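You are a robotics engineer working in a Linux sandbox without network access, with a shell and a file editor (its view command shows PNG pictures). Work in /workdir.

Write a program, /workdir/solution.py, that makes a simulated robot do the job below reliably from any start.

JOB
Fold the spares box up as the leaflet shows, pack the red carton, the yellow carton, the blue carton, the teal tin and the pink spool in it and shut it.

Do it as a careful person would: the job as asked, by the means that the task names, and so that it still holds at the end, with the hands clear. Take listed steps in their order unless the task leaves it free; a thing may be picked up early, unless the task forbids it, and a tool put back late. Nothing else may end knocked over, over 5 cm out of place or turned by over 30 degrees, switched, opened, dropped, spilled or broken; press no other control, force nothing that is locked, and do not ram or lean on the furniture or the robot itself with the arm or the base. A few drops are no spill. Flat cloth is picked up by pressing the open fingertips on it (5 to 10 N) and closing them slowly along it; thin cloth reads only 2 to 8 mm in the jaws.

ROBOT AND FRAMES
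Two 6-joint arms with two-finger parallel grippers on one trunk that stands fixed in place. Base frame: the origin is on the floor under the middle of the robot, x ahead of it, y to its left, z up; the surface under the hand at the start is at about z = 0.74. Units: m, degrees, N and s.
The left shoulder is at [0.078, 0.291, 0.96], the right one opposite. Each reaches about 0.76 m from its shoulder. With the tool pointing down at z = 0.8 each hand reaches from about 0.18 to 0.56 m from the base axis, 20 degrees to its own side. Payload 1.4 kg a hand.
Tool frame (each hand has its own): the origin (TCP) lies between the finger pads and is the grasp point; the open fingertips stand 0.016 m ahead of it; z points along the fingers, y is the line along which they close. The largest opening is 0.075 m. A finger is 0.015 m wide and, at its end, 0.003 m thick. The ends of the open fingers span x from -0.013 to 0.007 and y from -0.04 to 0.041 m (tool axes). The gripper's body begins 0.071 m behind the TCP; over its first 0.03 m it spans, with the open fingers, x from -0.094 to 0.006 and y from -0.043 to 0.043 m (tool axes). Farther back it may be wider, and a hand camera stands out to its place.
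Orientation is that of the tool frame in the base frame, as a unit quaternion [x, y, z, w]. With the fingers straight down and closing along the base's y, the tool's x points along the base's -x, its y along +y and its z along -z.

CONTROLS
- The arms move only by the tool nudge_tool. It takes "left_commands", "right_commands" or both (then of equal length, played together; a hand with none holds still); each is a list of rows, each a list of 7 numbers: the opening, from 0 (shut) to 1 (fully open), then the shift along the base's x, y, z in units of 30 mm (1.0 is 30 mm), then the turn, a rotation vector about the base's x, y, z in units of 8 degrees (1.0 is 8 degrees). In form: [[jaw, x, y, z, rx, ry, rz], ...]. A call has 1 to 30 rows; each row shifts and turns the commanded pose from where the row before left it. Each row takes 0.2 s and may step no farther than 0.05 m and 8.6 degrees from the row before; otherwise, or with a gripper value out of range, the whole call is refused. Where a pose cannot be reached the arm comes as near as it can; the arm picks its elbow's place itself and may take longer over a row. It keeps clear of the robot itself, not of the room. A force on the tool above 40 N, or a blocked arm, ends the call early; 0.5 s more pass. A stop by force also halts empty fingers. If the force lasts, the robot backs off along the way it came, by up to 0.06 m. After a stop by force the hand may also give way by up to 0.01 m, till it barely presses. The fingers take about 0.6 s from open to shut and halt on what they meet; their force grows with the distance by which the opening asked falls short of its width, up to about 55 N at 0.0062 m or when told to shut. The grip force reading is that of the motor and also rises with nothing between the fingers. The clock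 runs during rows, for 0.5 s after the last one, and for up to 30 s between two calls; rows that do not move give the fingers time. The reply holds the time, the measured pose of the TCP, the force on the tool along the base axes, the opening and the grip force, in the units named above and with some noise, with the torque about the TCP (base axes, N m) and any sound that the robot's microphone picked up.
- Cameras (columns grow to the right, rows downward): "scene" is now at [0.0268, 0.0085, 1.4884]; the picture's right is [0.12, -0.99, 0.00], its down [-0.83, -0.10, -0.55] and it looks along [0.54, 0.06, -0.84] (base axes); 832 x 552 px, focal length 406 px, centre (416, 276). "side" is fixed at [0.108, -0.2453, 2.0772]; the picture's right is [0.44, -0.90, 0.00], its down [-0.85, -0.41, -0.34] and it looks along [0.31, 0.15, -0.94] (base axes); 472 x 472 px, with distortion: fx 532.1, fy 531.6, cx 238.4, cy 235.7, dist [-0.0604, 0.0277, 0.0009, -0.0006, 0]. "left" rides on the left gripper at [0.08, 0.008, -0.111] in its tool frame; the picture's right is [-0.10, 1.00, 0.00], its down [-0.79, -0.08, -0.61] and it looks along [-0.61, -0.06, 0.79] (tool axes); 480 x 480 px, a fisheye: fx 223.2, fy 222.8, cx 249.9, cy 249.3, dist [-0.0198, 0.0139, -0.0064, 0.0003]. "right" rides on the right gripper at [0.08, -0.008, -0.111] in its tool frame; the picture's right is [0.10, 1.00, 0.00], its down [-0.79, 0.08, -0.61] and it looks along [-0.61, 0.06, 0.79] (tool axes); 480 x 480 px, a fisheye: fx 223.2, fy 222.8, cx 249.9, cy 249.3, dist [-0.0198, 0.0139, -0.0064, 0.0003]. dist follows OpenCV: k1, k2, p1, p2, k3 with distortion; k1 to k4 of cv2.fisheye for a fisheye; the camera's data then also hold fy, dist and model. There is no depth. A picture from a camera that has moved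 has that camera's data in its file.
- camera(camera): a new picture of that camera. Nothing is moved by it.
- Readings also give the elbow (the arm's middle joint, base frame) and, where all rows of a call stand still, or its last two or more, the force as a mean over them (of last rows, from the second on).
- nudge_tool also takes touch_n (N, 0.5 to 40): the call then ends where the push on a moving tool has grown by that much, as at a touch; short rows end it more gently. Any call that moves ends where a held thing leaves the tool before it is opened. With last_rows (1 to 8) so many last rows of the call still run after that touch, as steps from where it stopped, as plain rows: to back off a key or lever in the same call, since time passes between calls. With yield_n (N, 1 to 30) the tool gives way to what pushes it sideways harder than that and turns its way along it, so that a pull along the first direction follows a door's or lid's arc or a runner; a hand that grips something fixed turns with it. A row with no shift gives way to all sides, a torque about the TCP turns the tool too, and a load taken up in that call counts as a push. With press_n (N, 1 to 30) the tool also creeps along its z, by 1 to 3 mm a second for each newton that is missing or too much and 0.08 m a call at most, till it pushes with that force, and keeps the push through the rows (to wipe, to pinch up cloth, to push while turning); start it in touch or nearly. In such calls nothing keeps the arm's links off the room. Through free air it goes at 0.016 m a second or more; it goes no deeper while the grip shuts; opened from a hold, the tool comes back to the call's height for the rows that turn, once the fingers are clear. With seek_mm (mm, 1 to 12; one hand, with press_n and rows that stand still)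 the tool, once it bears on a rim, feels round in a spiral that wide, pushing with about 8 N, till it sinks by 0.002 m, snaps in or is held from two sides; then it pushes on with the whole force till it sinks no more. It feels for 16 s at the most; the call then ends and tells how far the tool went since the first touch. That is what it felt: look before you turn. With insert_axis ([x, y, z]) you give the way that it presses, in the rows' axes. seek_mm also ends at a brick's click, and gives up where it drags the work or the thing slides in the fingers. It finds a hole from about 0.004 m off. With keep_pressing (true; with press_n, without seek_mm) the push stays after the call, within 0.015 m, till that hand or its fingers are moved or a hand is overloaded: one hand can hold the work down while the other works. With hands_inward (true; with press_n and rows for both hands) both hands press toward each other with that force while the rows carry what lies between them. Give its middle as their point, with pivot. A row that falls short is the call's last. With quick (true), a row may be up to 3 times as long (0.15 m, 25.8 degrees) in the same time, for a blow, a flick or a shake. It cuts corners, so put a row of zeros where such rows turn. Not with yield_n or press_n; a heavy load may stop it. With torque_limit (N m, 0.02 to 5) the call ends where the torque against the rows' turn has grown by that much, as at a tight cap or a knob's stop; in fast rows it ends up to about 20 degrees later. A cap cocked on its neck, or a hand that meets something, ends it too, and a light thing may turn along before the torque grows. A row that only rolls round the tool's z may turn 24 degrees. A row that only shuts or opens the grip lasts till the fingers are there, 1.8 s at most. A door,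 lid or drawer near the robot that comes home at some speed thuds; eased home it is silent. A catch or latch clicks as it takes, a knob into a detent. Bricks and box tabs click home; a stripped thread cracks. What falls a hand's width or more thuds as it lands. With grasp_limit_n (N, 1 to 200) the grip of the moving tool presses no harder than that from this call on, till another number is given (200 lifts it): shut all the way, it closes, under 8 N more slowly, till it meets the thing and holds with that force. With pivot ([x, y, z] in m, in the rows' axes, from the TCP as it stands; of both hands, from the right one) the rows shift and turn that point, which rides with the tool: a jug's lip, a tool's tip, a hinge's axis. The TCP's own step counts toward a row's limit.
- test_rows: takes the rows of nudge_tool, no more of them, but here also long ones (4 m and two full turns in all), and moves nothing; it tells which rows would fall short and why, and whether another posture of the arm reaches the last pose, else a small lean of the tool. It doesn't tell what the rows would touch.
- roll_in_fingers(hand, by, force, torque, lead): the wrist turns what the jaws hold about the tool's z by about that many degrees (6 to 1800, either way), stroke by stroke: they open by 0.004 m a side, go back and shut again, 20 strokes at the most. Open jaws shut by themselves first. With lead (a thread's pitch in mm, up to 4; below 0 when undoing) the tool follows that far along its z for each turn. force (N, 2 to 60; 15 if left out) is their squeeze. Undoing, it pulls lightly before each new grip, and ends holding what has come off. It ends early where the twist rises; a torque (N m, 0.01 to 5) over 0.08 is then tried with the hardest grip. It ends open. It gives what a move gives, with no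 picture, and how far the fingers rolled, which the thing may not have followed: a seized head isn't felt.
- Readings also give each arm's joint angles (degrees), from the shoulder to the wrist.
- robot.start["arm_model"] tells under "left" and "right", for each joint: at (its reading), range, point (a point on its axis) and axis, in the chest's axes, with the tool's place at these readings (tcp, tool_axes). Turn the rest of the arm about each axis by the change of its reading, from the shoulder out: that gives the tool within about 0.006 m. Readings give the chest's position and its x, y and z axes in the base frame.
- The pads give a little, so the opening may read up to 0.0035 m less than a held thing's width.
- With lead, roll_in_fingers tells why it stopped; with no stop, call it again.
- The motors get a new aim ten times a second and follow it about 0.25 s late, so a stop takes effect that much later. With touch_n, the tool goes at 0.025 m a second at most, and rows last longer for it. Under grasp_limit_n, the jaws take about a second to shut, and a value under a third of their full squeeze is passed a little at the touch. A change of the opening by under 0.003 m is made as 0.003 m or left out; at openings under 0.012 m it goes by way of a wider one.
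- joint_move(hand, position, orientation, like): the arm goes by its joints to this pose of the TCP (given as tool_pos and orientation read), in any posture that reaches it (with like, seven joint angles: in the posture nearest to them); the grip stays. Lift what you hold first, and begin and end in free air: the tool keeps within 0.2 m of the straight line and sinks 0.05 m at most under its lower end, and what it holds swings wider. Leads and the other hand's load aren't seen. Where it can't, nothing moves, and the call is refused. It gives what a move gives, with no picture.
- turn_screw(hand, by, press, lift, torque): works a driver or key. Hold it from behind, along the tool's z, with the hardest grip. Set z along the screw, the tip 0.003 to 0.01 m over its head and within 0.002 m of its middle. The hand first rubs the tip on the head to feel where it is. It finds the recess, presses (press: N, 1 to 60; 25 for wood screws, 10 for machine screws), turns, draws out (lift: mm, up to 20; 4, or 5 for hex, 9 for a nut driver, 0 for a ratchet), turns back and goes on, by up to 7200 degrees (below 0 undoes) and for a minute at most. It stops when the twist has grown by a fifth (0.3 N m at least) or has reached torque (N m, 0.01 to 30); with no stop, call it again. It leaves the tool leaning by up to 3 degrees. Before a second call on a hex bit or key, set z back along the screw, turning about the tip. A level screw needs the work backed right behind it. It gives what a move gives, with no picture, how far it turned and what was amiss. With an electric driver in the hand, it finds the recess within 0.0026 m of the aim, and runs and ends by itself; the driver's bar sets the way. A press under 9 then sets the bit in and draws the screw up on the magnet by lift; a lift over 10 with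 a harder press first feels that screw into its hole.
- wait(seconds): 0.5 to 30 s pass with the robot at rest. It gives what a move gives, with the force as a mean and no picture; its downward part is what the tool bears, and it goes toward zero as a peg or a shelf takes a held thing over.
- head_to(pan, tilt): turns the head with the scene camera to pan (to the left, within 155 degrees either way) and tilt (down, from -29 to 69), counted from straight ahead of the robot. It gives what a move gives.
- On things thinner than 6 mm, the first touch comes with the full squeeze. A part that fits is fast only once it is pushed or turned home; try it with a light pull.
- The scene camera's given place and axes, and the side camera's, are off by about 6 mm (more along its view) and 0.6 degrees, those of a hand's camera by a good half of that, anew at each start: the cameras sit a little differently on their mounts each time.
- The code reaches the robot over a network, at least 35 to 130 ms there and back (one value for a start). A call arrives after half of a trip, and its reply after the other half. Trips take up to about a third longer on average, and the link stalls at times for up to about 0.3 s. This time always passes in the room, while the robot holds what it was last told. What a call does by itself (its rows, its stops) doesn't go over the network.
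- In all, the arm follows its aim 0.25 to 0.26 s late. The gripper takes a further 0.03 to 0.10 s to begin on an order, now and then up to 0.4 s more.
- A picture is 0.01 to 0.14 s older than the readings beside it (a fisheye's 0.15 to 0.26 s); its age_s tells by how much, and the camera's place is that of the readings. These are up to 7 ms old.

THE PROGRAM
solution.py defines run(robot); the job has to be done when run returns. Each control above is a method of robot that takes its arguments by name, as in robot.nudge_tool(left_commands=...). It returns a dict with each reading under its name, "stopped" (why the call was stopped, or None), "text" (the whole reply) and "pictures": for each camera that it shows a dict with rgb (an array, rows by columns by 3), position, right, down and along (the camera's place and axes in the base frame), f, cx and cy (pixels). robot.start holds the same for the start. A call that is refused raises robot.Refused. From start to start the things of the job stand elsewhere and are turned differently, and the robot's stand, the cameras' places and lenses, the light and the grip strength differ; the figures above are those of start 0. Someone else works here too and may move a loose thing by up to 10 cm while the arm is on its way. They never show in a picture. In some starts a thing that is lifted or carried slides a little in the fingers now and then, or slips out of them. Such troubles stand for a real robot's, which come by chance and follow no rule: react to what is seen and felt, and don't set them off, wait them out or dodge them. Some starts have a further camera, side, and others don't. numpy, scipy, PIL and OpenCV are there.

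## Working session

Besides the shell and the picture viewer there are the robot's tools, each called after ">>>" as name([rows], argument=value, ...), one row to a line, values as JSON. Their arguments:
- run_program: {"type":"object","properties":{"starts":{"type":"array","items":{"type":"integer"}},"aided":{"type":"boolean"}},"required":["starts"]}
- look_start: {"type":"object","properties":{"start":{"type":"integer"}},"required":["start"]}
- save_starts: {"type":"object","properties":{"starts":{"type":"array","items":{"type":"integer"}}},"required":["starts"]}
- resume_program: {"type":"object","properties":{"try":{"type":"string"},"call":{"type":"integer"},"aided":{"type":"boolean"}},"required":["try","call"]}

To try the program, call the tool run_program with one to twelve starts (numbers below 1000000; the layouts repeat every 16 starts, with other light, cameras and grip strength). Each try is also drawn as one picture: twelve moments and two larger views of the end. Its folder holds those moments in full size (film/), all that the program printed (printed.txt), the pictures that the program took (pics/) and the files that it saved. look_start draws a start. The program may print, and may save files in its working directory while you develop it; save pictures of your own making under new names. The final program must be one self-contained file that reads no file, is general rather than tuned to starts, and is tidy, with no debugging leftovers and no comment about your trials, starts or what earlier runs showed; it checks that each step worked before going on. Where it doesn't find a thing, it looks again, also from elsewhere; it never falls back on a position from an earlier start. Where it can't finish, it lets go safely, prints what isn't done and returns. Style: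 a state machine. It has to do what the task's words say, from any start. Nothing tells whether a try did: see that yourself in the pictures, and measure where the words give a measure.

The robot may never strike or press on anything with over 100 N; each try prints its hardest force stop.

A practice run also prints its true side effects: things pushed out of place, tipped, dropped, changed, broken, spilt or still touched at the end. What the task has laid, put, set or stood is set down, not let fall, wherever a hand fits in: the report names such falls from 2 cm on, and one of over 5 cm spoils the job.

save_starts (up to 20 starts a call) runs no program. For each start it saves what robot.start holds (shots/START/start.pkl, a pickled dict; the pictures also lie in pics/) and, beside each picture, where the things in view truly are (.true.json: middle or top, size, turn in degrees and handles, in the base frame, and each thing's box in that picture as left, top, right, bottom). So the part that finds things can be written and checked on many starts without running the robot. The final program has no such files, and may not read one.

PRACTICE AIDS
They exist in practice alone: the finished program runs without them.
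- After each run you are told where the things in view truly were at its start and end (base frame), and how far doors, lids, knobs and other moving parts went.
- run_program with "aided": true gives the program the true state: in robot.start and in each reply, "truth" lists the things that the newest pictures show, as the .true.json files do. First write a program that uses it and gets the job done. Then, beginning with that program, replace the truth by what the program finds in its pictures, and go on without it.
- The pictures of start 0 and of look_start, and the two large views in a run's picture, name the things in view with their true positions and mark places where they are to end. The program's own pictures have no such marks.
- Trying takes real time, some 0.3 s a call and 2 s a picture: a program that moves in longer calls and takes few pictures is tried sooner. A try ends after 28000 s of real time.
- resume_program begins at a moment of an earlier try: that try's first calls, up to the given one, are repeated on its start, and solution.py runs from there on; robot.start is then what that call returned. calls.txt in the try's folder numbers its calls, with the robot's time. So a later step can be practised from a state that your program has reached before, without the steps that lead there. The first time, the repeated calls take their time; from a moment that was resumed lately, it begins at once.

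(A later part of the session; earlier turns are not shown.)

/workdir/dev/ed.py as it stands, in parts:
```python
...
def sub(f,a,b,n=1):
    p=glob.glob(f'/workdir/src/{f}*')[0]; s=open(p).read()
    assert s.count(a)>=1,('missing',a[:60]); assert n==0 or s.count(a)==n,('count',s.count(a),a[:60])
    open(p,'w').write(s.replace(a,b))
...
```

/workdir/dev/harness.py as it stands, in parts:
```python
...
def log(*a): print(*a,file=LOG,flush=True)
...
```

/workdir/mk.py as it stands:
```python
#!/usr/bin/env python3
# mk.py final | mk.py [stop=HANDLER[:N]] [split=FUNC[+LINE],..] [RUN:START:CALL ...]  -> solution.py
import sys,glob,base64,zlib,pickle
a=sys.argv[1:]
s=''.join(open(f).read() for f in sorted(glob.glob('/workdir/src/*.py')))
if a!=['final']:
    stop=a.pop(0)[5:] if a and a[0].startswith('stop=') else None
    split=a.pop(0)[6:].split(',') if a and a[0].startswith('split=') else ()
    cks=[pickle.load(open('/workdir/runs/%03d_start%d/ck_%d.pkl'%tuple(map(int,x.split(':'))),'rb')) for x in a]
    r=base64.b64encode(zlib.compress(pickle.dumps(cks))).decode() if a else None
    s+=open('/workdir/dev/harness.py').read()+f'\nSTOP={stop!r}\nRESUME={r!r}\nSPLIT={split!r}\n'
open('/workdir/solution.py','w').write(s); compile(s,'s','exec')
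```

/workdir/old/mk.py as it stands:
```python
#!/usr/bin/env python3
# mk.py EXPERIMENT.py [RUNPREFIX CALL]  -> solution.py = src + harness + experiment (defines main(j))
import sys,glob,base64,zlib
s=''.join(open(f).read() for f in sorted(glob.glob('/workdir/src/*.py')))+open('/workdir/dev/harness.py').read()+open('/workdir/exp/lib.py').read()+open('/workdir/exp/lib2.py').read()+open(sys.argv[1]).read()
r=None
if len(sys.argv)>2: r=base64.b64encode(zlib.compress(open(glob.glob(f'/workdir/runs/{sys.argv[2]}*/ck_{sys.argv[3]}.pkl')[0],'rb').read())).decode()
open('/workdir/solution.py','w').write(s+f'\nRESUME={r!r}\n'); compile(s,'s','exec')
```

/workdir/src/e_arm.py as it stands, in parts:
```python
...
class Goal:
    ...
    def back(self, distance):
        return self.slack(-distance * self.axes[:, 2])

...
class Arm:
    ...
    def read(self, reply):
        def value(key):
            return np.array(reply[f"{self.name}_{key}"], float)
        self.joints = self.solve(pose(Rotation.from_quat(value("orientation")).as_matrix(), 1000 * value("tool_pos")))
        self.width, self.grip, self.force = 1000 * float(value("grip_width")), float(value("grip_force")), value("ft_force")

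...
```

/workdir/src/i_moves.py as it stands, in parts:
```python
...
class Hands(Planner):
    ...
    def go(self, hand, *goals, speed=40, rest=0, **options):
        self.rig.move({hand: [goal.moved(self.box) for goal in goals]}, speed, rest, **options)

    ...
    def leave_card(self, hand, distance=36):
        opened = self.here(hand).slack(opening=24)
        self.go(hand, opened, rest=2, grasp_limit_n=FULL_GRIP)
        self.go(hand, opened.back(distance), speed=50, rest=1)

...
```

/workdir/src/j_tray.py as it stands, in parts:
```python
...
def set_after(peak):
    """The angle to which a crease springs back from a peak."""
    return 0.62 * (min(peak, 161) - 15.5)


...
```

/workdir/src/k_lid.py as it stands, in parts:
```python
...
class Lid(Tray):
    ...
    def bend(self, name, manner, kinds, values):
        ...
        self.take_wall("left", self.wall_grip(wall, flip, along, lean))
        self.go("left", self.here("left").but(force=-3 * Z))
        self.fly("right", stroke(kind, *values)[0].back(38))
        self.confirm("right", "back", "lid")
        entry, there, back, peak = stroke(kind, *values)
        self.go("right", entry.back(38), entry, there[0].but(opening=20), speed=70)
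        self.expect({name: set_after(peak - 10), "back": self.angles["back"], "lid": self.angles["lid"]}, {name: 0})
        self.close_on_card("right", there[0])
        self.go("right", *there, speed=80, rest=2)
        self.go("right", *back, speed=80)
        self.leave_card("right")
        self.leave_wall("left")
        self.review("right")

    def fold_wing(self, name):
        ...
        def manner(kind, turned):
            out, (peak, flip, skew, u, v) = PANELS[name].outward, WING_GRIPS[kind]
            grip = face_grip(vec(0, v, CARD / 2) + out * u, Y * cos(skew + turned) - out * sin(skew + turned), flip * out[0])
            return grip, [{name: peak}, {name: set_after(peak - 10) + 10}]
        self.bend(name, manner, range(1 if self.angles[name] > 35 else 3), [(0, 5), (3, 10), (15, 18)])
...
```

```bash
cd /workdir; ./sm 94 21; ./sh1 94 21 shut 1 50; ls runs/094_start21 | grep -v ck_ | head; ls runs/094_start21/film
```

```text
21:  Sn6 Sn90 Sf-0 ~ Sf89 ~ BEf-34(86),Sf89 <<the right hand hasn't closed on the card close_on_.. the card close_on_card<fold_ear>> BEf-33(86),Sf89 <<the right hand hasn't closed on the card close_on_.. the card close_on_card<fold_ear>> BEf71(86),Sf88 BEf83(89),Sf89 ~ BEn82,Sn89 ~ FEf83,Sf87 ~ FEn89,Sn88 IW10 FW40,IW9(14) ~ FW88,WT75,IW103 !465click FW90,WT87,IW93 ~ BW31,L9 ~ Wf88,BW33,L9 ~ Wn55,BW35,L5 Wn86,BW35,L6 Fl78,BW24,L8 ~R Y ~B T P L41 <<the wings don't go into the box shut_lid..s don't go into the box shut_lid>> BW44,L20,Fl71 ~ Wf88,BW43,L18 <<the wings don't go into the box swing_lid<shut_lid.. into the box swing_lid<shut_lid>> BW41,L24,Fl66 ~ <<the wings don't go into the box swing_lid<shut_lid.. into the box swing_lid<shut_lid>> BW43,L24,Fl65 Wn86,BW41,L24 ~ Fl76,BW15,L24 L49 BW93,L84(43),Fl92(85) L42 <<the wings don't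 go into the box shut_lid..s don't go into the box shut_lid>> BW43,L27,Fl78 ~ Wf88,BW44,L22 L83(63) BW89,L82,Fl92 BW92,L94,Fl88 END 1041 t=2475 cpu 309 SHUT
@ 739 shut t=1774
= shut_lid back 0.3/0 [9 30 20 15 35] at [365 -125 13]  
742 look 91 144 0.95 d[1 0 0] err[5 3 -1] 
743 tak3 L[0 88 30] off[-1 1 0] F[1 -2 -1] w40.5 
744 clo1 L[0 88 30] off[-1 2 -2] F[1 -1 1] w9.0 g39 FW=90 WT=90 IW=91 box=[361 -128 13]
746 swi15 R[0 -284 72] off[0 -1 0] F[2 -4 -1] w0.0 g42 
747 swi16 R[0 -62 172] off[0 1 0] F[1 -2 0] w0.0 g42 L=19 BW=86
748 lea1 L[0 88 30] off[-1 2 -2] F[-1 0 -1] w36.6 FW=89 WT=88
750 swi23 L[0 144 99] off[-1 0 0] F[1 -2 -1] w33.6 
751 swi25 R[0 -40 142] off[-1 2 2] F[1 -1 1] w39.9 L=29 BW=90
752 swi25 R[0 -38 117] off[-2 2 2] F[1 -1 2] w69.6 g1 BEn=90 L=35 box=[359 -119 14]
753 swi25 R[0 -41 92] off[-3 4 11] F[-1 -2 7] w72.9 g1 L=41 box=[359 -118 14]
754 swi25 R[0 -44 72] off[-2 7 28] F[-2 -4 15] w73.2 g2 BW=91
755 swi28 L[0 144 99] off[-1 0 0] F[0 -1 0] w33.6 BEf=91
756 shu13 R[0 -44 74] off[-2 12 24] F[0 -4 11] w56.1 g1 box=[358 -110 14]
# 758 look 92 88 0.77 d[1 16 0] err[6 2 -1] L 41(41)
# TROUBLE the wings don't go into the box shut_lid
calls.pkl
calls.txt
film
film.png
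log.txt
looks.pkl
pics
printed.txt
solution.py
00_0s.png
01_1157s.png
02_1602s.png
03_1745s.png
04_1927s.png
05_2074s.png
06_2168s.png
07_2232s.png
08_2349s.png
09_2410s.png
10_2454s.png
11_2476s.png
```

View /workdir/runs/094_start21/film.png

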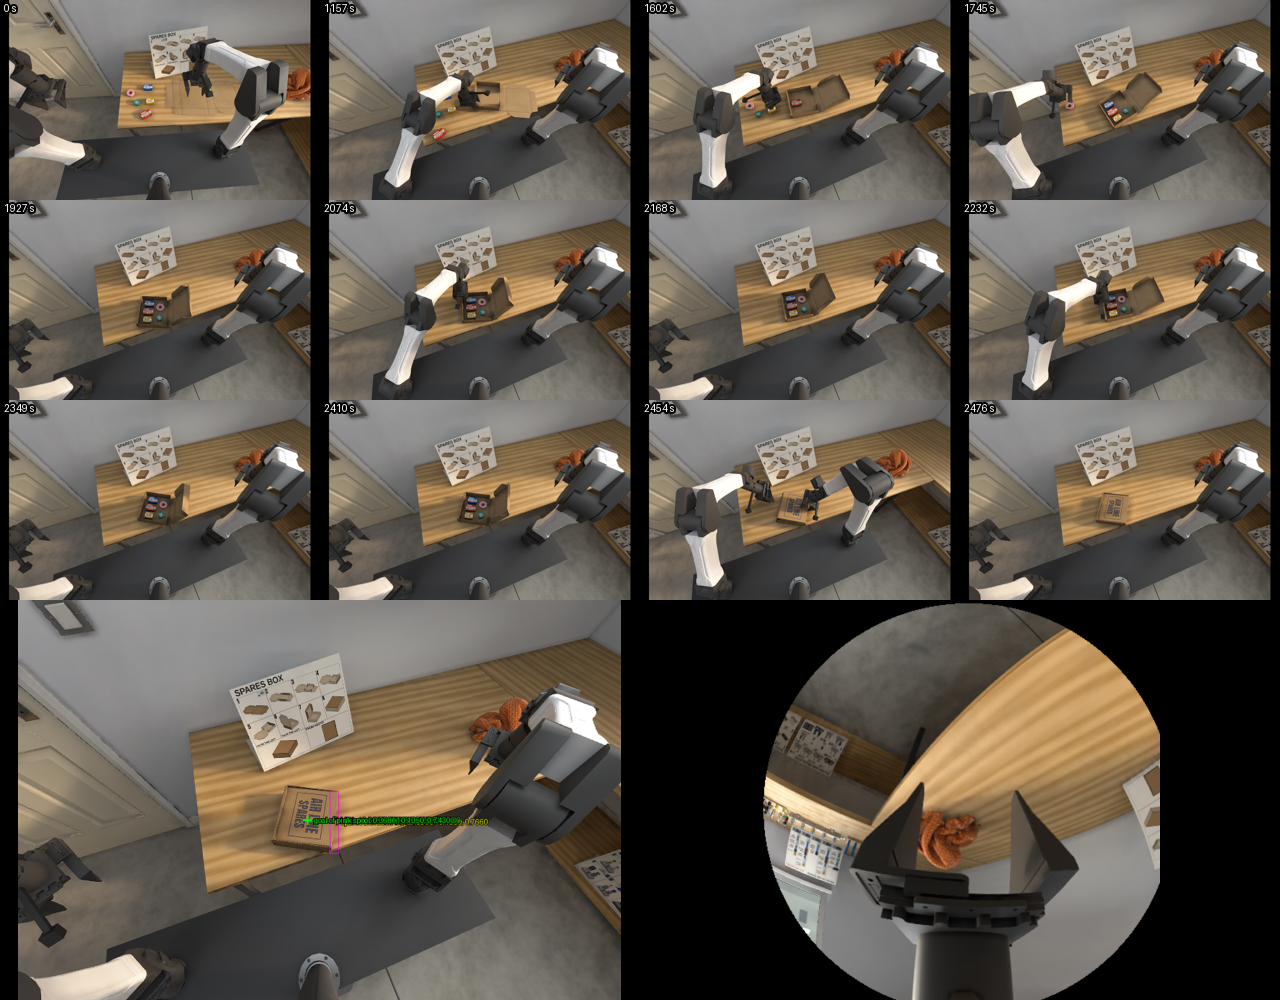

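```bash
cd /workdir; grep -n "W[nf]=" runs/094_start21/log.txt | sed 's/.*\(^[0-9]*:\) *\([0-9]* [a-z_]*+[0-9]*\).*w[0-9.]* g[0-9]*/\1\2/' | cut -c1-110 | tail -42; cat dev/off.py
```

```text
404:528 bend+29 BEn=88 Fl=-18 L=12 BW=40 Sn=92 Wf=158 box=[460 -146 -48] tilt2
405:529 bend+30 BEn=87 Fl=-6 L=11 Sn=91 Wf=98 box=[459 -146 -48] tilt1
406:530 leave_card+2 L=9 BW=34 Wf=85
430:562 bend+29 Wn=120 Fl=-37 L=7 BW=35 Sn=89 box=[499 -148 -25]
431:563 bend+30 Wn=79 BEn=87 Fl=-23 L=5 BW=37 Sn=91 box=[491 -139 -17] tilt1
432:564 leave_card+2 Wn=59 BEn=86 Fl=-18 L=8 BW=34 Sn=90 box=[501 -137 -20]
433:565 leave_card+3 Wn=57 Fl=-17 box=[499 -141 -22]
447:583 close_on_card+1 Wn=56 BW=33
448:585 bend+29 Wn=157 Fl=-24 L=10 BW=41 box=[503 -141 -22]
449:586 bend+30 Wn=98 Fl=-18 L=7 BW=39 box=[502 -141 -22]
450:587 leave_card+2 Wn=87 BW=34
655:784 take_wall+3 BW=42 Wf=82
661:794 bend+29 Fl=35 L=8 BW=59 Wf=140 box=[352 -95 -23] tilt1
662:795 bend+30 Fl=51 L=17 BW=45 Wf=97 box=[351 -95 -22]
663:796 leave_card+2 L=18 BW=44 Wf=85
689:815 rise+5 Fl=68 L=31 BW=68 Wf=83
737:871 close_on_card+1 Wn=83
738:873 bend+29 Wn=137 Fl=41 L=10 box=[378 -122 -18] tilt2
739:874 bend+30 Wn=97 Fl=51 L=21 BW=44 box=[381 -124 -17] tilt1
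740:875 leave_card+2 Wn=87
798:933 swing_lid+25 L=49 BW=81 Wf=82 box=[392 -131 -6]
799:934 swing_lid+25 BW=82 Wf=78 box=[393 -130 -6]
800:935 swing_lid+25 BEn=89 Wf=77
801:936 swing_lid+28 L=48 BW=83 Wf=76
804:940 tuck_flap+4 L=47 BW=85 Wf=75
816:952 tuck_flap+12 L=43 BW=90 Wf=74 box=[398 -116 -6]
825:    961 let_go+6 L[-3 122 109]off[1 0 2]F[1 -1 -1] R[1 -49 98]off[1 -1 5]F[2 -1 1] L=41 Wf=75 BEf=93
855:994 close_on_card+1 BW=44 Wf=81
856:996 bend+29 Fl=32 L=10 BW=62 Wf=141 box=[371 -117 -28] tilt1
857:997 bend+30 Fl=51 L=22 BW=49 Wf=97 box=[369 -116 -28]
858:998 leave_card+2 BW=45 Wf=85
896:1033 press_lid+3 Wn=88
907:# END 1041 t=2475 cpu 309 SHUT Wn=88 BEn=90 Fl=88 L=92 BW=90 Sn=90 Wf=85 BEf=90 FEn=90 FW=89 WT=84 IW=95 F
# offline: load src + harness
import os,glob,pickle,time,json
os.environ['OMP_NUM_THREADS']=os.environ['OPENBLAS_NUM_THREADS']='1'
os.makedirs('/tmp/off',exist_ok=True); os.chdir('/tmp/off')
for f in sorted(glob.glob('/workdir/src/*.py'))+['/workdir/dev/harness.py']: exec(compile(open(f).read(),f,'exec'))
STOP=None
def log(*a): print(*a)
def rundir(run,s='*'): return glob.glob(f'/workdir/runs/{run:03d}_start{s}')[0]
def load(d,n): return restore(pickle.load(open(f'{d}/ck_{n}.pkl','rb')),None)
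def pic(d,i):
    fs=sorted((f for f in glob.glob(d+'/pics/*.png') if not os.path.basename(f).startswith('000')),key=lambda f:int(os.path.basename(f).split('_')[0]))
    p=Picture({**json.load(open(fs[i][:-3]+'json')),'rgb':cv2.imread(fs[i])[...,::-1]}); p.index=i; return p
def grid(ims,n):
    ims=[cv2.resize(i,ims[0].shape[1::-1]) for i in ims]; ims+=[ims[0]*0]*(-len(ims)%n)
    cv2.imwrite('/tmp/a.png',np.vstack([np.hstack(ims[i:i+n]) for i in range(0,len(ims),n)]))
def overlay(p,cam,angles,S=1.6,color=(0,255,0)):
    """cam: pose in box frame"""
    im=cv2.resize(p.rgb,None,fx=S,fy=S,interpolation=cv2.INTER_CUBIC); im=(255*(im/255.)**0.8).astype(np.uint8); v=inverse(cam)
    if angles is not None:
        fr=panel_frames(angles); eye=cam[:3,3]
        pts=np.vstack([apply(fr[n],np.linspace(a,b,int(np.linalg.norm(a-b)/8)+2)) for n,P in PANELS.items() for a,b in zip(P.outline,np.roll(P.outline,-1,0))])
        pts=pts[Solid(angles).cast(eye,unit(pts-eye))[0]>np.linalg.norm(pts-eye,axis=1)-9]
        for q in ((p.pixels(apply(v,pts))+.5)*S-.5): cv2.circle(im,tuple((q*16).astype(int).tolist()),12,color,-1,cv2.LINE_AA,4)
    if p.fisheye: return np.ascontiguousarray(im[::-1,::-1,::-1][int(110*S):])
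    c=(p.pixels(apply(v,vec(0,-60,40)))*S).astype(int); im=np.pad(im,((900,900),(900,900),(0,0))); h,w=int(135*S),int(175*S)
    return cv2.resize(np.ascontiguousarray(im[c[1]+900-h:c[1]+900+h,c[0]+900-w:c[0]+900+w,::-1]),(int(480*S),int(480*S)-int(110*S)))
def replay(run,s,k,mask=True):
    """job and views as they were at look k"""
    d=rundir(run,s); L=pickle.load(open(d+'/looks.pkl','rb'))[k]
    j=load(d,max(n for n in (int(re.search(r'ck_(\d+)',f)[1]) for f in glob.glob(d+'/ck_*')) if n<=L['n']))
    rep=[r for n,c,kw,r in pickle.load(open(d+'/calls.pkl','rb')) if n<=L['n']][-1]
    V=[(pic(d,i),c) for i,c in L['views']]
    for a in j.arms.values():
        a.read(rep)
        if mask: V[0][0].hide(apply(inverse(V[0][1]),a.balls(a.joints[None],[a.width],a.errors)[0]),RADII)
    j.box,j.angles=L['box'],dict(L['angles']); j.view=lambda c:V[0]; DEV.T=L['T']; DEV.n=L['n']
    return j,V,L
```

```bash
cd /workdir; cat > dev/wings.py <<'E'
import glob,re,sys
for run in sys.argv[1:]:
  for d in sorted(glob.glob('/workdir/runs/%03d_*'%int(run))):
    cur={};tr={'Wn':[], 'Wf':[]};out=[]
    for l in open(d+'/log.txt'):
        for k,v in re.findall(r'\b(Wn|Wf|Sn|Sf|BEn|BEf|Fl|BW|L)=(-?\d+)',l):
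            cur[k]=int(v)
            if k in tr and not out and int(v)>60: tr[k].append(v)
        if l.startswith('@') and ' shut ' in l and not out: out.append(' '.join(f'{k}={cur.get(k)}' for k in ('Sn','Sf')))
        if 'TROUBLE' in l and out: out.append('W' if 'wings' in l else 'T')
    if out: print(d[-11:],'f',','.join(tr['Wf']),' n',','.join(tr['Wn']),*out)
E
python3 dev/wings.py 81 89 94; sed -n '/def close_on_card/,/def take_wall/p' src/i_moves.py; grep -n "def set_after" -A4 src/*.py
```

```text
/081_start1 f 159,98,85  n 127,75,66,158,98,87 Sn=89 Sf=89 T W T
081_start10 f 159,97,85  n 123,76,61,158,98,87 Sn=89 Sf=89 W
081_start11 f 159,98,85  n 123,76,62,61,158,98,87 Sn=89 Sf=89
081_start14 f 127,74,66,64,158,98,88,87  n 123,76,61,158,98,87 Sn=90 Sf=89
081_start15 f 158,97,87,86  n 124,77,62,61,158,98,87 Sn=90 Sf=90 W T
/081_start4 f 159,98,85  n 122,78,158,98,88 Sn=89 Sf=89
/081_start6 f 158,98,85  n 122,72,158,98,88 Sn=90 Sf=89 W
/081_start8 f 126,74,67,66,158,98,88,87  n 122,78,158,98,88 Sn=90 Sf=90
/081_start9 f 158,98,85  n 122,76,158,98,88 Sn=90 Sf=89 W W W W W
089_start13 f 159,98,86,85  n 123,77,61,158,98,87 Sn=89 Sf=90
089_start21 f 158,97,85  n 123,76,159,98,88 Sn=89 Sf=90 W
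089_start25 f 159,98,86,82,156,98,90  n 121,79,157,98,87 Sn=90 Sf=89
089_start27 f 159,98,85,82,157,98,91,90  n 121,78,158,98,88 Sn=91 Sf=89
/089_start3 f 158,97,85  n 123,79,158,98,87 Sn=89 Sf=89
089_start39 f 126,74,65,157,98,88  n 123,70,64,62,159,98,89 Sn=91 Sf=89
094_start12 f 158,97,85  n 123,80,158,98,87 Sn=90 Sf=89
094_start14 f 127,74,66,67,156,98,87  n 123,75,157,98,87 Sn=89 Sf=89
094_start21 f 158,98,85  n 120,79,157,98,87 Sn=90 Sf=91 W W W W
094_start24 f 158,98,85  n 122,75,158,98,88 Sn=90 Sf=89
094_start25 f 158,98,87  n 120,80,158,98,88 Sn=89 Sf=89
094_start26 f 158,98,85  n 120,78,158,98,88 Sn=89 Sf=90
094_start30 f 124,73,65,64,158,97,88  n 123,76,61,158,98,87 Sn=89 Sf=90
094_start36 f 159,98,85  n 122,77,157,98,88 Sn=89 Sf=89
094_start38 f 158,97,85  n 123,77,158,98,88 Sn=89 Sf=89
094_start39 f 127,75,66,63,157,98,88  n 123,74,64,62,158,98,88 Sn=90 Sf=89
    def close_on_card(self, hand, grip):
        self.go(hand, grip.but(opening=0), rest=4, grasp_limit_n=40)
        if self.arms[hand].width > 12:
            self.go(hand, grip.but(opening=0), rest=4)
        if not 0.8 < self.arms[hand].width < 12:
            raise Trouble(f"the {hand} hand hasn't closed on the card")

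    def leave_card(self, hand, distance=36):
        opened = self.here(hand).slack(opening=24)
        self.go(hand, opened, rest=2, grasp_limit_n=FULL_GRIP)
        self.go(hand, opened.back(distance), speed=50, rest=1)

    def leave_wall(self, hand):
        self.go(hand, self.here(hand).slack(opening=36), rest=2, grasp_limit_n=FULL_GRIP)
        self.rise(hand)

    def walls(self):
        """The walls by which the box can be held."""
        return [wall for wall in ("near side", "far side", "front") if self.angles[wall] > 78]

    def carry(self, target):
        """Slides and turns the box by one of its walls."""
        hand, *values = self.choose(
            lambda hand, *values: {hand: [self.wall_grip(*values)]}, [(0, 32), (8, 15)],
            product(HANDS, self.walls(), (1, -1)), also_at=[target]).values
        self.take_wall(hand, self.wall_grip(*values))
        grip = self.here(hand).but(force=-Z)
        try:
            self.rig.move({hand: [grip.moved(box) for box in slide(self.box, target, 4)]}, 60, rest=1)
        finally:
            moved = self.arms[hand].tool @ inverse(grip.tool)
            self.box = pose(turn(Z * bearing(moved[:3, 0])), (*moved[:2, 3], TABLE_Z))
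        self.leave_wall(hand)
        return hand

    def drag(self, target):
        """Slides the flat blank under pressing fingers."""
        shift = apply(inverse(self.box), target[:3, 3])
        press = presser(*self.choose(lambda *values: {"right": [presser(*values, -14 * Z)]},
                                     [(0, 25), (-30, 25), (0, 60), (0, 15)], also_at=[target]).values, -14 * Z)
        self.hold_down("right", press)
        self.go("right", press.but(1.15 * shift, force=press.force + 5.6 * unit(shift)), speed=60, rest=2)
        self.box = target
        return "right"

    def arrange(self, make, values, options=((),), moving=(), tolerance=10):
        """Plans a step, and first moves the box if the hands can then do it better. Returns the plan's values."""
        options = list(options)
        plan = self.choose(make, values, options, moving)
        for gain in (3, 6, 12):
            if plan.cost < gain:
                break
            (x, y), yaw = (self.box[:2, 3] + WORK_SPOT) / 2, bearing(self.box[:3, 0])
            better = self.choose(make, values, options, moving, [(x, 80), (y, 80), (yaw / 2, 30) if self.walls() else (yaw, 0.01)])
            if better.cost > 0.85 * plan.cost - gain or better.fault > tolerance:
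                break
            self.review(self.carry(better.box) if self.walls() else self.drag(better.box), slack=14)
            if self.packed:
                self.find_spares()
            plan = self.choose(make, values, options, moving, hint=better)
        if plan.fault > tolerance:
            raise Cramped("the hands find no room for the next step")
        return plan.values

    def viewpoints(self, hand, count, seed):
        """Well spread poses from which a hand's camera sees the flat blank."""
        arm, random, found = self.arms[hand], np.random.default_rng(seed), []
        for _ in range(1500):
            v = random.uniform(-40, 190) if hand == "left" else random.uniform(-300, 110)
            place = apply(self.box, (random.uniform(-90, 80), v, random.uniform(55, 110)))
            yaw = bearing(place - arm.base) + random.uniform(-50, 50)
            goal = Goal(place, stance(yaw, random.uniform(0, 42), random.uniform(-75, 75)), OPEN)
            if self.leeway(hand, goal.moved(inverse(self.box))) > 20:
                found.append((arm.posture(goal), goal.moved(inverse(self.box))))
            if len(found) == 60:
                break
        chosen = found[:1]
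        while len(chosen) < min(count, len(found)):
            chosen.append(max(found, key=lambda a: min(np.linalg.norm((a[0] - b[0]) * [2, 1, 1, 1, 2, 0.7]) for b in chosen)))
        return [goal for _, goal in sorted(chosen, key=lambda a: a[0][5])]

    def calibrate(self, hand, seed):
        """Finds an arm's errors from its camera's views of the flat blank; tells whether the views agree."""
        arm, views, pictures = self.arms[hand], [], []
        for goal in self.viewpoints(hand, 12, seed):
            if self.leeway(hand, goal) < 0:
                continue
            self.rig.move({hand: self.route(hand, goal.moved(self.box))}, 160, rest=2, free=True)
            pictures.append(self.rig.picture(hand))
            camera, tip = inverse(self.box) @ arm.camera, apply(inverse(self.box), arm.at())
            fit = Fit(pictures[-1:], lambda x: ([about(tip, x[:3], x[3:]) @ camera], {}), [3, 3, 3, 12, 12, 8],
                      passes=((55, 1.0), (25, 0.4), (6, 0), (4, 0)))
            if fit.share > 0.7 and fit.matched > 40:
                views.append((arm.joints, self.box @ fit.cameras[0]))
                if len(views) == 2:
                    arm.calibrate(views, find_fingers(pictures, arm.nominal_mount))
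        misfit = arm.calibrate(views, find_fingers(pictures, arm.nominal_mount)) if views else np.inf
        self.park(hand)
        return len(views) >= 8 and misfit < 2.5


src/j_tray.py:10:def set_after(peak):
src/j_tray.py-11-    """The angle to which a crease springs back from a peak."""
src/j_tray.py-12-    return 0.62 * (min(peak, 161) - 15.5)
src/j_tray.py-13-
src/j_tray.py-14-
```

```bash
cd /workdir; grep "^@" runs/094_start21/log.txt | sed -n '1,40p' | tr '\n' ';'; cat dev/ed.py; python3 - <<'E'
exec(open('/workdir/dev/ed.py').read())
sub('k_',"{name: set_after(peak - 10) + 10}]","{name: set_after(peak - 10) + 4}]")
E
```

```text
@ 0 survey t=0;@ 4 calibrate_arms t=5;@ 30 calibrate_arms t=56;@ 56 calibrate_arms t=101;@ 56 sides t=101;@ 103 sides t=208;@ 161 sides t=336;@ 161 ears t=336;@ 192 ears t=417;@ 202 recover t=440;@ 214 ears t=471;@ 224 recover t=494;@ 237 ears t=526;@ 257 ears t=574;@ 300 ears t=676;@ 331 ears t=763;@ 364 ears t=850;@ 364 front_wall t=850;@ 411 front_wall t=948;@ 411 inner_wall t=948;@ 459 inner_wall t=1076;@ 459 tabs t=1076;@ 469 lid t=1098;@ 503 lid t=1211;@ 503 wings t=1211;@ 537 wings t=1309;@ 572 wings t=1412;@ 594 wings t=1465;@ 594 flap t=1465;@ 616 flap t=1519;@ 616 pack t=1519;@ 649 pack t=1594;@ 667 pack t=1633;@ 701 pack t=1702;@ 720 pack t=1739;@ 738 pack t=1774;@ 739 shut t=1774;@ 758 recover t=1812;@ 768 shut t=1835;@ 768 wings t=1835;import glob
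def sub(f,a,b,n=1):
    p=glob.glob(f'/workdir/src/{f}*')[0]; s=open(p).read()
    assert s.count(a)>=1,('missing',a[:60]); assert n==0 or s.count(a)==n,('count',s.count(a),a[:60])
    open(p,'w').write(s.replace(a,b))
def between(f,a,b,new):
    """replace from the start of a up to (not including) b"""
    p=glob.glob(f'/workdir/src/{f}*')[0]; s=open(p).read(); i=s.index(a); k=s.index(b,i+1) if b else len(s)
    open(p,'w').write(s[:i]+new+s[k:])
```

```bash
cd /workdir; ./mk.py stop=flap 94:21:503
```

```text
(no output)
```

>>> resume_program(try="094_start21", call=503, aided=true)

```text
start 21: the program ran to its end; ended at 1490 s after 100 calls; force stops 0; side effects: none; picture: runs/095_start21/film.png
truly, at the start (base frame, m): spares box middle [0.452, -0.274, 0.741], turned 175.0 degrees; red carton middle [0.325, 0.064, 0.751], turned -63.0 degrees; spares box inside top [0.452, -0.276, 0.743], turned 175.0 degrees; yellow carton middle [0.418, 0.035, 0.751], turned -88.0 degrees; blue carton middle [0.536, 0.047, 0.751], turned -92.0 degrees; teal tin middle [0.414, 0.126, 0.751], turned -110.0 degrees; pink spool middle [0.499, 0.175, 0.748], turned -85.0 degrees; spares box right side middle [0.326, -0.263, 0.741], turned to 0.0 degrees (shut 90.0, open 0.0); spares box right front ear middle [0.337, -0.146, 0.741], turned to -0.0 degrees (shut 90.0, open 0.0); spares box front wall middle [0.462, -0.158, 0.741], turned to -0.0 degrees (shut 90.0, open 0.0); spares box wall top middle [0.465, -0.131, 0.741], turned to -0.0 degrees (shut 90.0, open 0.0); spares box right back ear middle [0.316, -0.379, 0.741], turned to 0.0 degrees (shut 90.0, open 0.0); spares box inner wall middle [0.467, -0.103, 0.741], turned to -0.0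 degrees (shut 90.0, open 0.0); spares box back wall middle [0.442, -0.39, 0.741], turned to -0.0 degrees (shut 90.0, open 0.0); spares box left side middle [0.578, -0.285, 0.741], turned to 0.0 degrees (shut 90.0, open 0.0); spares box left front ear middle [0.588, -0.168, 0.741], turned to -0.0 degrees (shut 90.0, open 0.0)
truly, at the end (base frame, m): spares box middle [0.474, -0.136, 0.741], turned 158.0 degrees; red carton middle [0.282, 0.145, 0.751], turned -68.0 degrees; spares box inside top [0.473, -0.138, 0.743], turned 158.0 degrees; yellow carton middle [0.418, 0.035, 0.751], turned -88.0 degrees; blue carton middle [0.536, 0.047, 0.751], turned -92.0 degrees; teal tin middle [0.414, 0.126, 0.751], turned -110.0 degrees; pink spool middle [0.499, 0.175, 0.748], turned -85.0 degrees; spares box lid flap middle [0.369, -0.398, 0.89], turned to -16.0 degrees (shut 90.0, open 0.0); spares box right lid wing middle [0.313, -0.275, 0.842], turned to 87.9 degrees (shut 90.0, open 0.0); spares box lid middle [0.4, -0.32, 0.825], turned to 6.5 degrees (shut 90.0, open 0.0); spares box left lid wing middle [0.495, -0.348, 0.842], turned to 85.4 degrees (shut 90.0, open 0.0); spares box back wall middle [0.432, -0.24, 0.755], turned to 34.1 degrees (shut 90.0, open 0.0)
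truly, parts that move: spares box right side turns from 90 (shut) to 0 (open) degrees: 0 at the start, 0 to 161.3 on the way, 89.9 at the end; spares box right front ear turns from 90 (shut) to 0 (open) degrees: -0 at the start, -78.9 to 156.9 on the way, 89.6 at the end; spares box front wall turns from 90 (shut) to 0 (open) degrees: -0 at the start, -0.9 to 90.6 on the way, 89.4 at the end; spares box wall top turns from 90 (shut) to 0 (open) degrees: -0 at the start, -0.2 to 98.1 on the way, 89.4 at the end; spares box right back ear turns from 90 (shut) to 0 (open) degrees: 0 at the start, -78.9 to 160.7 on the way, 85.8 at the end; spares box inner wall turns from 90 (shut) to 0 (open) degrees: -0 at the start, -0 to 110.3 on the way, 89.7 at the end; spares box back wall turns from 90 (shut) to 0 (open) degrees: -0 at the start, -0.7 to 34.1 on the way, 34.1 at the end; spares box left side turns from 90 (shut) to 0 (open) degrees: 0 at the start, 0 to 153.3 on the way, 89.4 at the end
```

```bash
cd /workdir; ls runs | tail -2; grep -n "W[nf]=\|leave_card" runs/095_start21/log.txt | cut -c1-170
```

```text
094_start39
095_start21
21:    528 bend+29 R[69 -183 154] off[0 -3 -1] F[-1 0 1] w2.7 g40 BEn=88 Fl=-19 L=14 BW=40 Sn=92 Wf=159 box=[460 -143 -48] tilt2
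22:    529 bend+30 R[96 -183 156] off[1 0 -1] F[-3 -1 0] w2.1 g37 Fl=-6 L=11 Sn=91 Wf=92 box=[459 -143 -48]
23:    530 leave_card+2 R[96 -183 156] off[0 0 -1] F[-1 0 0] w24.3 g0 BEn=87 L=9 BW=34 Wf=86
24:    531 leave_card+3 R[95 -192 191] off[0 -1 0] F[1 0 0] w24.3 g0 
47:    561 bend+29 R[-76 -178 167] off[-3 0 -1] F[-1 -1 0] w2.4 g36 Wn=123 BEn=86 Fl=-34 L=11 BW=44 Sn=90 box=[403 -141 -8]
48:    562 bend+30 R[-112 -191 160] off[24 -3 4] F[3 0 0] w5.4 g40 Wn=71 Fl=-16 L=7 BW=43 box=[404 -136 -2] tilt1
49:    563 leave_card+2 R[-112 -191 160] off[3 -1 1] F[-1 0 1] w24.3 g0 Wn=51 Fl=-15 L=9 BW=41 Sn=89 box=[408 -132 -4]
50:    564 leave_card+3 R[-115 -210 191] off[0 -1 1] F[1 -1 0] w24.3 g0 Wn=50 BW=34 box=[408 -136 -6]
73:    594 bend+29 R[-69 -197 145] off[-3 -5 -2] F[-2 -1 -1] w3.0 g36 Wn=158 Fl=-25 L=10 BW=41 box=[474 -137 -22]
74:    595 bend+30 R[-96 -198 146] off[-1 0 -1] F[3 0 -2] w2.1 g32 Wn=92 Fl=-16 L=6 BW=39
75:    596 leave_card+2 R[-96 -198 146] off[0 0 0] F[0 0 0] w24.3 g0 Wn=88 BW=34 box=[474 -136 -22]
76:    597 leave_card+3 R[-95 -210 180] off[-1 -1 0] F[0 1 -1] w24.3 g0 
82:# END 603 t=1490 cpu 62 FLAP Wn=88 BEn=86 Fl=-16 L=6 BW=34 Sn=90 Wf=85 BEf=90 FEn=90 FW=89 WT=89 IW=90 FEf=90 Sf=89 box=[474 -136 -22]
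```

```bash
cd /workdir; python3 - <<'E'
exec(open('/workdir/dev/ed.py').read())
sub('k_',"{name: set_after(peak - 10) + 4}]","{name: set_after(peak - 10) + 10}]")
sub('k_','''        self.go("right", *there, speed=80, rest=2)
        self.go("right", *back, speed=80)
        self.leave_card("right")
''','''        for way in (there, back[-2::-1] + there[-1:])[:1 + (peak > 160)]:  # a second full stroke deepens the set
            self.go("right", *way, speed=80, rest=2)
            self.go("right", *back, speed=80)
        self.leave_card("right")
''')
E
./mk.py stop=flap 94:21:503
```

```text
(no output)
```

>>> resume_program(try="094_start21", call=503, aided=true)

```text
start 21: the program ran to its end; ended at 1503 s after 104 calls; force stops 0; side effects: none; picture: runs/096_start21/film.png
truly, at the start (base frame, m): spares box middle [0.452, -0.274, 0.741], turned 175.0 degrees; red carton middle [0.325, 0.064, 0.751], turned -63.0 degrees; spares box inside top [0.452, -0.276, 0.743], turned 175.0 degrees; yellow carton middle [0.418, 0.035, 0.751], turned -88.0 degrees; blue carton middle [0.536, 0.047, 0.751], turned -92.0 degrees; teal tin middle [0.414, 0.126, 0.751], turned -110.0 degrees; pink spool middle [0.499, 0.175, 0.748], turned -85.0 degrees; spares box right side middle [0.326, -0.263, 0.741], turned to 0.0 degrees (shut 90.0, open 0.0); spares box right front ear middle [0.337, -0.146, 0.741], turned to -0.0 degrees (shut 90.0, open 0.0); spares box front wall middle [0.462, -0.158, 0.741], turned to -0.0 degrees (shut 90.0, open 0.0); spares box wall top middle [0.465, -0.131, 0.741], turned to -0.0 degrees (shut 90.0, open 0.0); spares box right back ear middle [0.316, -0.379, 0.741], turned to 0.0 degrees (shut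 90.0, open 0.0); spares box inner wall middle [0.467, -0.103, 0.741], turned to -0.0 degrees (shut 90.0, open 0.0); spares box back wall middle [0.442, -0.39, 0.741], turned to -0.0 degrees (shut 90.0, open 0.0); spares box left side middle [0.578, -0.285, 0.741], turned to 0.0 degrees (shut 90.0, open 0.0); spares box left front ear middle [0.588, -0.168, 0.741], turned to -0.0 degrees (shut 90.0, open 0.0)
truly, at the end (base frame, m): spares box middle [0.424, -0.108, 0.741], turned 166.0 degrees; red carton middle [0.282, 0.145, 0.751], turned -68.0 degrees; spares box inside top [0.424, -0.11, 0.743], turned 166.0 degrees; yellow carton middle [0.418, 0.035, 0.751], turned -88.0 degrees; blue carton middle [0.536, 0.047, 0.751], turned -92.0 degrees; teal tin middle [0.414, 0.126, 0.751], turned -110.0 degrees; pink spool middle [0.499, 0.175, 0.748], turned -85.0 degrees; spares box lid flap middle [0.354, -0.383, 0.888], turned to -14.8 degrees (shut 90.0, open 0.0); spares box right lid wing middle [0.284, -0.267, 0.841], turned to 90.9 degrees (shut 90.0, open 0.0); spares box lid middle [0.375, -0.301, 0.824], turned to 6.4 degrees (shut 90.0, open 0.0); spares box left lid wing middle [0.471, -0.315, 0.841], turned to 89.9 degrees (shut 90.0, open 0.0); spares box back wall middle [0.397, -0.217, 0.755], turned to 33.4 degrees (shut 90.0, open 0.0)
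truly, parts that move: spares box right side turns from 90 (shut) to 0 (open) degrees: 0 at the start, 0 to 91.6 on the way, 89.8 at the end; spares box right front ear turns from 90 (shut) to 0 (open) degrees: -0 at the start, -0 to 89.6 on the way, 89.6 at the end; spares box front wall turns from 90 (shut) to 0 (open) degrees: -0 at the start, -0 to 90 on the way, 89.4 at the end; spares box wall top turns from 90 (shut) to 0 (open) degrees: -0 at the start, -0 to 90 on the way, 88.8 at the end; spares box right back ear turns from 90 (shut) to 0 (open) degrees: 0 at the start, 0 to 88 on the way, 85.8 at the end; spares box inner wall turns from 90 (shut) to 0 (open) degrees: -0 at the start, -0 to 90.7 on the way, 90.4 at the end; spares box back wall turns from 90 (shut) to 0 (open) degrees: -0 at the start, -0 to 44 on the way, 33.4 at the end; spares box left side turns from 90 (shut) to 0 (open) degrees: 0 at the start, 0 to 89.4 on the way, 89.4 at the end
```

```bash
cd /workdir; d=$(ls -d runs/* | tail -1); echo $d; grep -n "W[nf]=\|leave_card" $d/log.txt | cut -c1-170
```

```text
runs/096_start21
21:    528 bend+30 R[69 -189 151] off[2 -2 1] F[1 1 1] w2.7 g40 BEn=88 Fl=-18 L=12 BW=41 Sn=92 Wf=158 box=[460 -146 -48] tilt2
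22:    529 bend+31 R[93 -186 154] off[2 1 1] F[-2 -2 0] w2.1 g37 BEn=87 Fl=-6 BW=39 Sn=91 Wf=97 box=[459 -146 -49] tilt1
23:    530 bend+30 R[69 -189 151] off[2 -2 1] F[0 1 0] w2.7 g40 BEn=88 Fl=-18 L=11 BW=42 Sn=92 Wf=159 box=[461 -146 -48] tilt3
24:    531 bend+31 R[93 -186 154] off[3 1 0] F[0 -1 -1] w2.1 g37 BEn=87 Fl=-6 L=12 BW=39 Sn=91 Wf=98 box=[459 -146 -49] tilt1
25:    532 leave_card+2 R[93 -186 154] off[1 1 -1] F[1 1 0] w24.3 g0 L=9 BW=34 Wf=90
26:    533 leave_card+3 R[91 -195 189] off[0 -1 -1] F[0 1 0] w24.3 g0 
49:    563 bend+30 R[-76 -177 167] off[-3 0 0] F[-1 -1 1] w2.1 g36 Wn=123 BEn=87 Fl=-32 L=12 BW=44 Sn=90 box=[428 -108 -2]
50:    564 bend+31 R[-109 -187 162] off[20 -2 4] F[3 0 -2] w5.1 g38 Wn=75 BEn=86 Fl=-14 L=8 BW=42 box=[428 -103 4] tilt1
51:    565 leave_card+2 R[-109 -187 162] off[1 -2 2] F[0 0 0] w24.0 g0 Wn=59 L=9 Sn=89 box=[431 -100 2]
52:    566 leave_card+3 R[-111 -205 193] off[0 0 1] F[2 0 0] w24.0 g0 Wn=58 BW=34 box=[431 -103 0]
75:    596 bend+30 R[-69 -189 151] off[-2 -8 0] F[-4 0 1] w3.0 g37 Wn=157 Fl=-24 L=11 BW=43 box=[423 -110 -14] tilt1
76:    597 bend+31 R[-93 -198 147] off[-1 -2 -1] F[4 -1 0] w2.4 g32 Wn=98 Fl=-15 L=7 BW=39 box=[423 -108 -14]
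77:    598 bend+30 R[-69 -189 151] off[-4 -7 0] F[-3 0 1] w3.3 g37 Wn=158 Fl=-24 L=10 BW=43 box=[424 -108 -14] tilt1
78:    599 bend+31 R[-93 -198 147] off[0 -2 0] F[2 0 0] w2.4 g32 Wn=98 Fl=-15 L=6 BW=40 box=[424 -108 -14]
79:    600 leave_card+2 R[-93 -198 147] off[1 -1 0] F[0 0 0] w24.3 g0 Wn=91 BW=34
80:    601 leave_card+3 R[-91 -209 181] off[0 0 0] F[0 1 -2] w24.3 g0 
86:# END 607 t=1503 cpu 57 FLAP Wn=91 BEn=86 Fl=-15 L=6 BW=33 Sn=90 Wf=90 BEf=90 FEn=90 FW=89 WT=89 IW=90 FEf=90 Sf=89 box=[424 -108 -14]
```

```bash
cd /workdir; grep "^# .*look" runs/094_start21/log.txt | sed -n '1,12p' | cut -c1-120; cat src/g_watch.py; sed -n '/def fold_ear/,/def start_front/p' src/j_tray.py; cat dev/lk.py
```

```text
# 72 look 3 279 0.94 d[1 0 0] err[3 2 0] Sn 6(6) 0s
# 103 look 6 253 0.93 d[1 0 0] err[4 2 0] Sn 90(90) BEn -41(-41) FEn -44(-41) 2s
# 114 look 8 235 0.91 d[1 0 0] err[3 2 0] Sf -0(-0) 0s
# 161 look 13 229 0.91 d[0 0 0] err[4 2 -1] Sf 89(87) FEf -30(-26) BEf -31(-23) 1s
# 192 look 18 233 0.97 d[0 0 0] err[3 2 0] BEf -34(86) Sf 89(88) 1s
# 214 look 21 241 0.90 d[0 0 0] err[3 2 0] BEf -33(86) Sf 89(88) 1s
# 237 look 24 240 0.90 d[0 0 0] err[3 2 0] BEf 71(86) Sf 88(88) 1s
# 257 look 27 230 0.96 d[0 0 0] err[3 2 0] BEf 83(89) Sf 89(87) 1s
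# 300 look 34 302 0.93 d[0 0 0] err[3 2 0] BEn 82(86) Sn 89(88) 1s
# 331 look 39 250 0.93 d[1 -1 0] err[4 2 -1] FEf 83(85) Sf 87(88) 1s
# 364 look 44 250 0.94 d[0 0 0] err[4 2 0] FEn 89(85) Sn 88(88) 1s
# 382 look 46 230 0.95 d[-2 -2 1] err[3 2 0] IW 10(13) 0s
# ---------------------------------------------------------------- keeping track of the box

PARKED = {"left": Goal((290, 450, 930), stance(30, 15), OPEN), "right": Goal((230, -570, 950), stance(-55, 20), OPEN)}


def family(names):
    """Some panels with all that hang on them."""
    result = set(names)
    for name, panel in PANELS.items():
        if panel.parent in result:
            result.add(name)
    return result


def slid(box, u, v, yaw):
    return box @ pose(turn(Z * yaw), (u, v, 0))


def slide(start, end, count):
    """Evenly spaced poses of the box on its way over the table, the last of them the end."""
    motion = inverse(start) @ end
    return np.array([slid(start, *motion[:2, 3] * share, bearing(motion[:3, 0]) * share) for share in np.arange(1, count + 1) / count])


class Watch:
    """What is known of the box and the spares, and the looks that keep it true."""

    def __init__(self, robot):
        self.rig = Rig(robot)
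        self.arms = self.rig.arms
        self.box = self.table = None
        self.angles = dict.fromkeys(NAMES[1:], 0.0)
        self.spares = {}
        self.head_error = np.eye(4)
        self.likeness = 0  # the share of the box's edges that the last look found where they belong

    def view(self, camera):
        picture = self.rig.picture(camera)
        if camera in HANDS:
            return picture, self.arms[camera].camera
        place = picture.pose @ self.head_error
        for arm in self.arms.values():
            picture.hide(apply(inverse(place), arm.balls(arm.joints[None], [arm.width], arm.errors)[0]), RADII)
        return picture, place

    def find_flat_box(self):
        """Finds the flat blank, and from its known size the error in the scene camera's pose."""
        for x, y in ((430, -150), (350, -350), (450, 150), (600, -150)):
            self.rig.face((x, y, TABLE_Z))
            picture = self.rig.picture("scene")
            box = find_blank(picture)
            fit = Fit([picture], lambda x: ([inverse(slid(box, *x[:3])) @ picture.pose @ pose(turn(x[3:6]), x[6:])], {}),
                      [8, 8, 1.5, 0.4, 0.4, 0.4, 3, 3, 6], passes=((30, 1.0), (12, 0.4), (5, 0), (4, 0)))
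            if fit.share > 0.7 and fit.matched > 70:
                self.box, self.head_error = slid(box, *fit.x[:3]), pose(turn(fit.x[3:6]), fit.x[6:])
                self.table = Table(picture, picture.pose @ self.head_error, self.box)
                return
        raise Trouble("the flat box is nowhere to be seen")

    def find_spares(self):
        view = self.view("scene")
        sightings = {name: find_spare(name, *view, apply(self.box, (0, 130, 0)), 420) for name in SPARES}
        self.spares = {name: sighting for name, sighting in sightings.items() if sighting}

    def fit(self, views, box, angles, slack, loose, **more):
        """Fits the box's place (within about slack) and the loose angles (within about their values) to some views."""
        def model(x):
            drift = x[-9:] if slack else np.zeros(9)
            cameras = [about(apply(camera, 140 * Z), drift[3:6], drift[6:]) @ camera if picture.fisheye else camera
                       for picture, camera in views]
            return ([inverse(slid(box, *drift[:3])) @ camera for camera in cameras],
                    {**angles, **{name: angles[name] + change for name, change in zip(loose, x)}})
        spread = list(loose.values()) + [slack, slack, slack / 3.5, 0.4, 0.4, 1, 1, 1, 1] * bool(slack)
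        fit = Fit([picture for picture, _ in views], model, spread, **more)
        fit.box = slid(box, *fit.x[-9:-6]) if slack else box
        return fit

    def look(self, hand_views=(), guesses=({},), slack=5, held=False):
        """Measures the box's place and the creases named in the guesses, of which the first is the likeliest.

        A box that is held can't have gone far, and the arms may hide it.
        """
        views = [self.view("scene"), *hand_views]
        angles, doubted = {**self.angles, **guesses[0]}, dict.fromkeys(guesses[0], 5)
        loose = {**{name: 2 for name, angle in angles.items() if abs(angle) > 3}, **doubted}
        fit = self.fit(views, self.box, angles, slack, loose)
        if fit.share < 0.72 and not held:
            wide = max((self.fit(views[:1], slid(self.box, *offset), angles, 25, {})
                        for offset in product((0, -60, 60), (0, -60, 60), (0, -18, 18))), key=lambda each: each.merit)
            wide = self.fit(views, wide.box, angles, 4, loose)
            fit = wide if wide.merit > fit.merit + 5 else fit
        if len(guesses) > 1:
            views = [(picture, fit.box @ camera) for (picture, _), camera in zip(views, fit.cameras)]
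            rivals = [self.fit(views, fit.box, {**fit.angles, **guess}, max(slack - 5, 0), doubted, passes=((20, 1.0), (4, 0)))
                      for guess in guesses]
            best = max(rivals, key=lambda each: each.merit + (each is rivals[0]))
            fit = self.fit(views, best.box, best.angles, 2, loose, passes=((8, 0.4), (4, 0)))
        self.likeness = fit.share
        if fit.share > 0.6 and fit.matched > 25:
            self.box = fit.box
            self.angles.update({name: fit.angles[name] for name in doubted})
        elif not held:
            raise Trouble("the box doesn't look as it should")


    def fold_ear(self, name):
        side, rest, (u, v) = PANELS[name].parent, self.angles[name], EARS[name]

        def grips(flip, pitch, angles, opening=0):
            return [ear_grip(name, np.interp(angle - rest, (0, 40), (self.angles[side], 89)), angle, flip, pitch, opening)
                    for angle in angles]

        def make(flip, whole, part, pitch, *hold):
            goals = grips(flip, pitch, np.linspace(rest, 163 if whole else part, 5), 20)
            return {"right": goals + [goal.but(Z * 36) for goal in goals[:3:2]], "left": [presser(*hold, -16 * Z)],
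                    "toll": 0 if whole else 2.5}
        flip, whole, part, pitch, *hold = self.arrange(
            make, [(70, 10), (2, 9), (u, 25), (v, 12), (-45, 40), (15, 20)], product((1, -1), {True, rest > 12}), [side])
        peak = 163 if whole else part
        self.hold_down("left", presser(*hold, -16 * Z))
        start, end = grips(flip, pitch, (rest, set_after(peak - 5)), 36)
        self.fly("right", start.back(38))
        self.confirm("right")
        self.expect({name: set_after(peak - 8), side: self.angles[side]}, {name: set_after(peak - 24)})
        self.go("right", start.back(38), start, speed=70)
        self.close_on_card("right", start)
        self.go("right", *grips(flip, pitch, np.linspace(rest, peak, 12)), speed=90, rest=2)
        self.go("right", *grips(flip, pitch, np.linspace(peak, set_after(peak - 5), 6)), speed=90)
        self.leave_card("right")
        self.review("right")

    def front_slope(self):
        """The angle at which the end of the front wall's strip stands from its foot."""
        _, out, up = apply(panel_frames(self.angles)["inner"], (0, 194, 1.5)) - PANELS["front"].hinge
        return atan(up, out)

    def start_front(self):
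# lk.py RUN START LOOK...: replay looks offline, printing each fit
import sys; A=sys.argv[1:]
exec(open('/workdir/dev/off.py').read())
d=rundir(int(A[0]),A[1]); L=pickle.load(open(d+'/looks.pkl','rb')); V='v' in A
j=load(d,max(int(p.split('_')[-1][:-4]) for p in glob.glob(d+'/ck_*')))
@patch(Watch)
def fit(self,old,views,box,angles,slack,loose,**k):
    f=old(views,box,angles,slack,loose,**k)
    if V and slack!=25: print('     fit',slack,f.matched,'%.2f %.1f'%(f.share,f.merit),I((f.box-tbox())[:2,3]),I([angles[n] for n in l['guesses'][0]]),'->',I([f.angles[n] for n in l['guesses'][0]]))
    return f
for k in [int(a) for a in A[2:] if a.isdigit()] or range(len(L)):
    l=L[k]; DEV.T=l['T']; DEV.n=l['n']; views=[(pic(d,i),c) for i,c in l['views']]
    j.view=lambda c:views[0]; j.box,j.angles=l['box'],dict(l['angles'])
    try: j.look(views[1:],l['guesses'],l['slack'])
    except Trouble as e: print(e)
```

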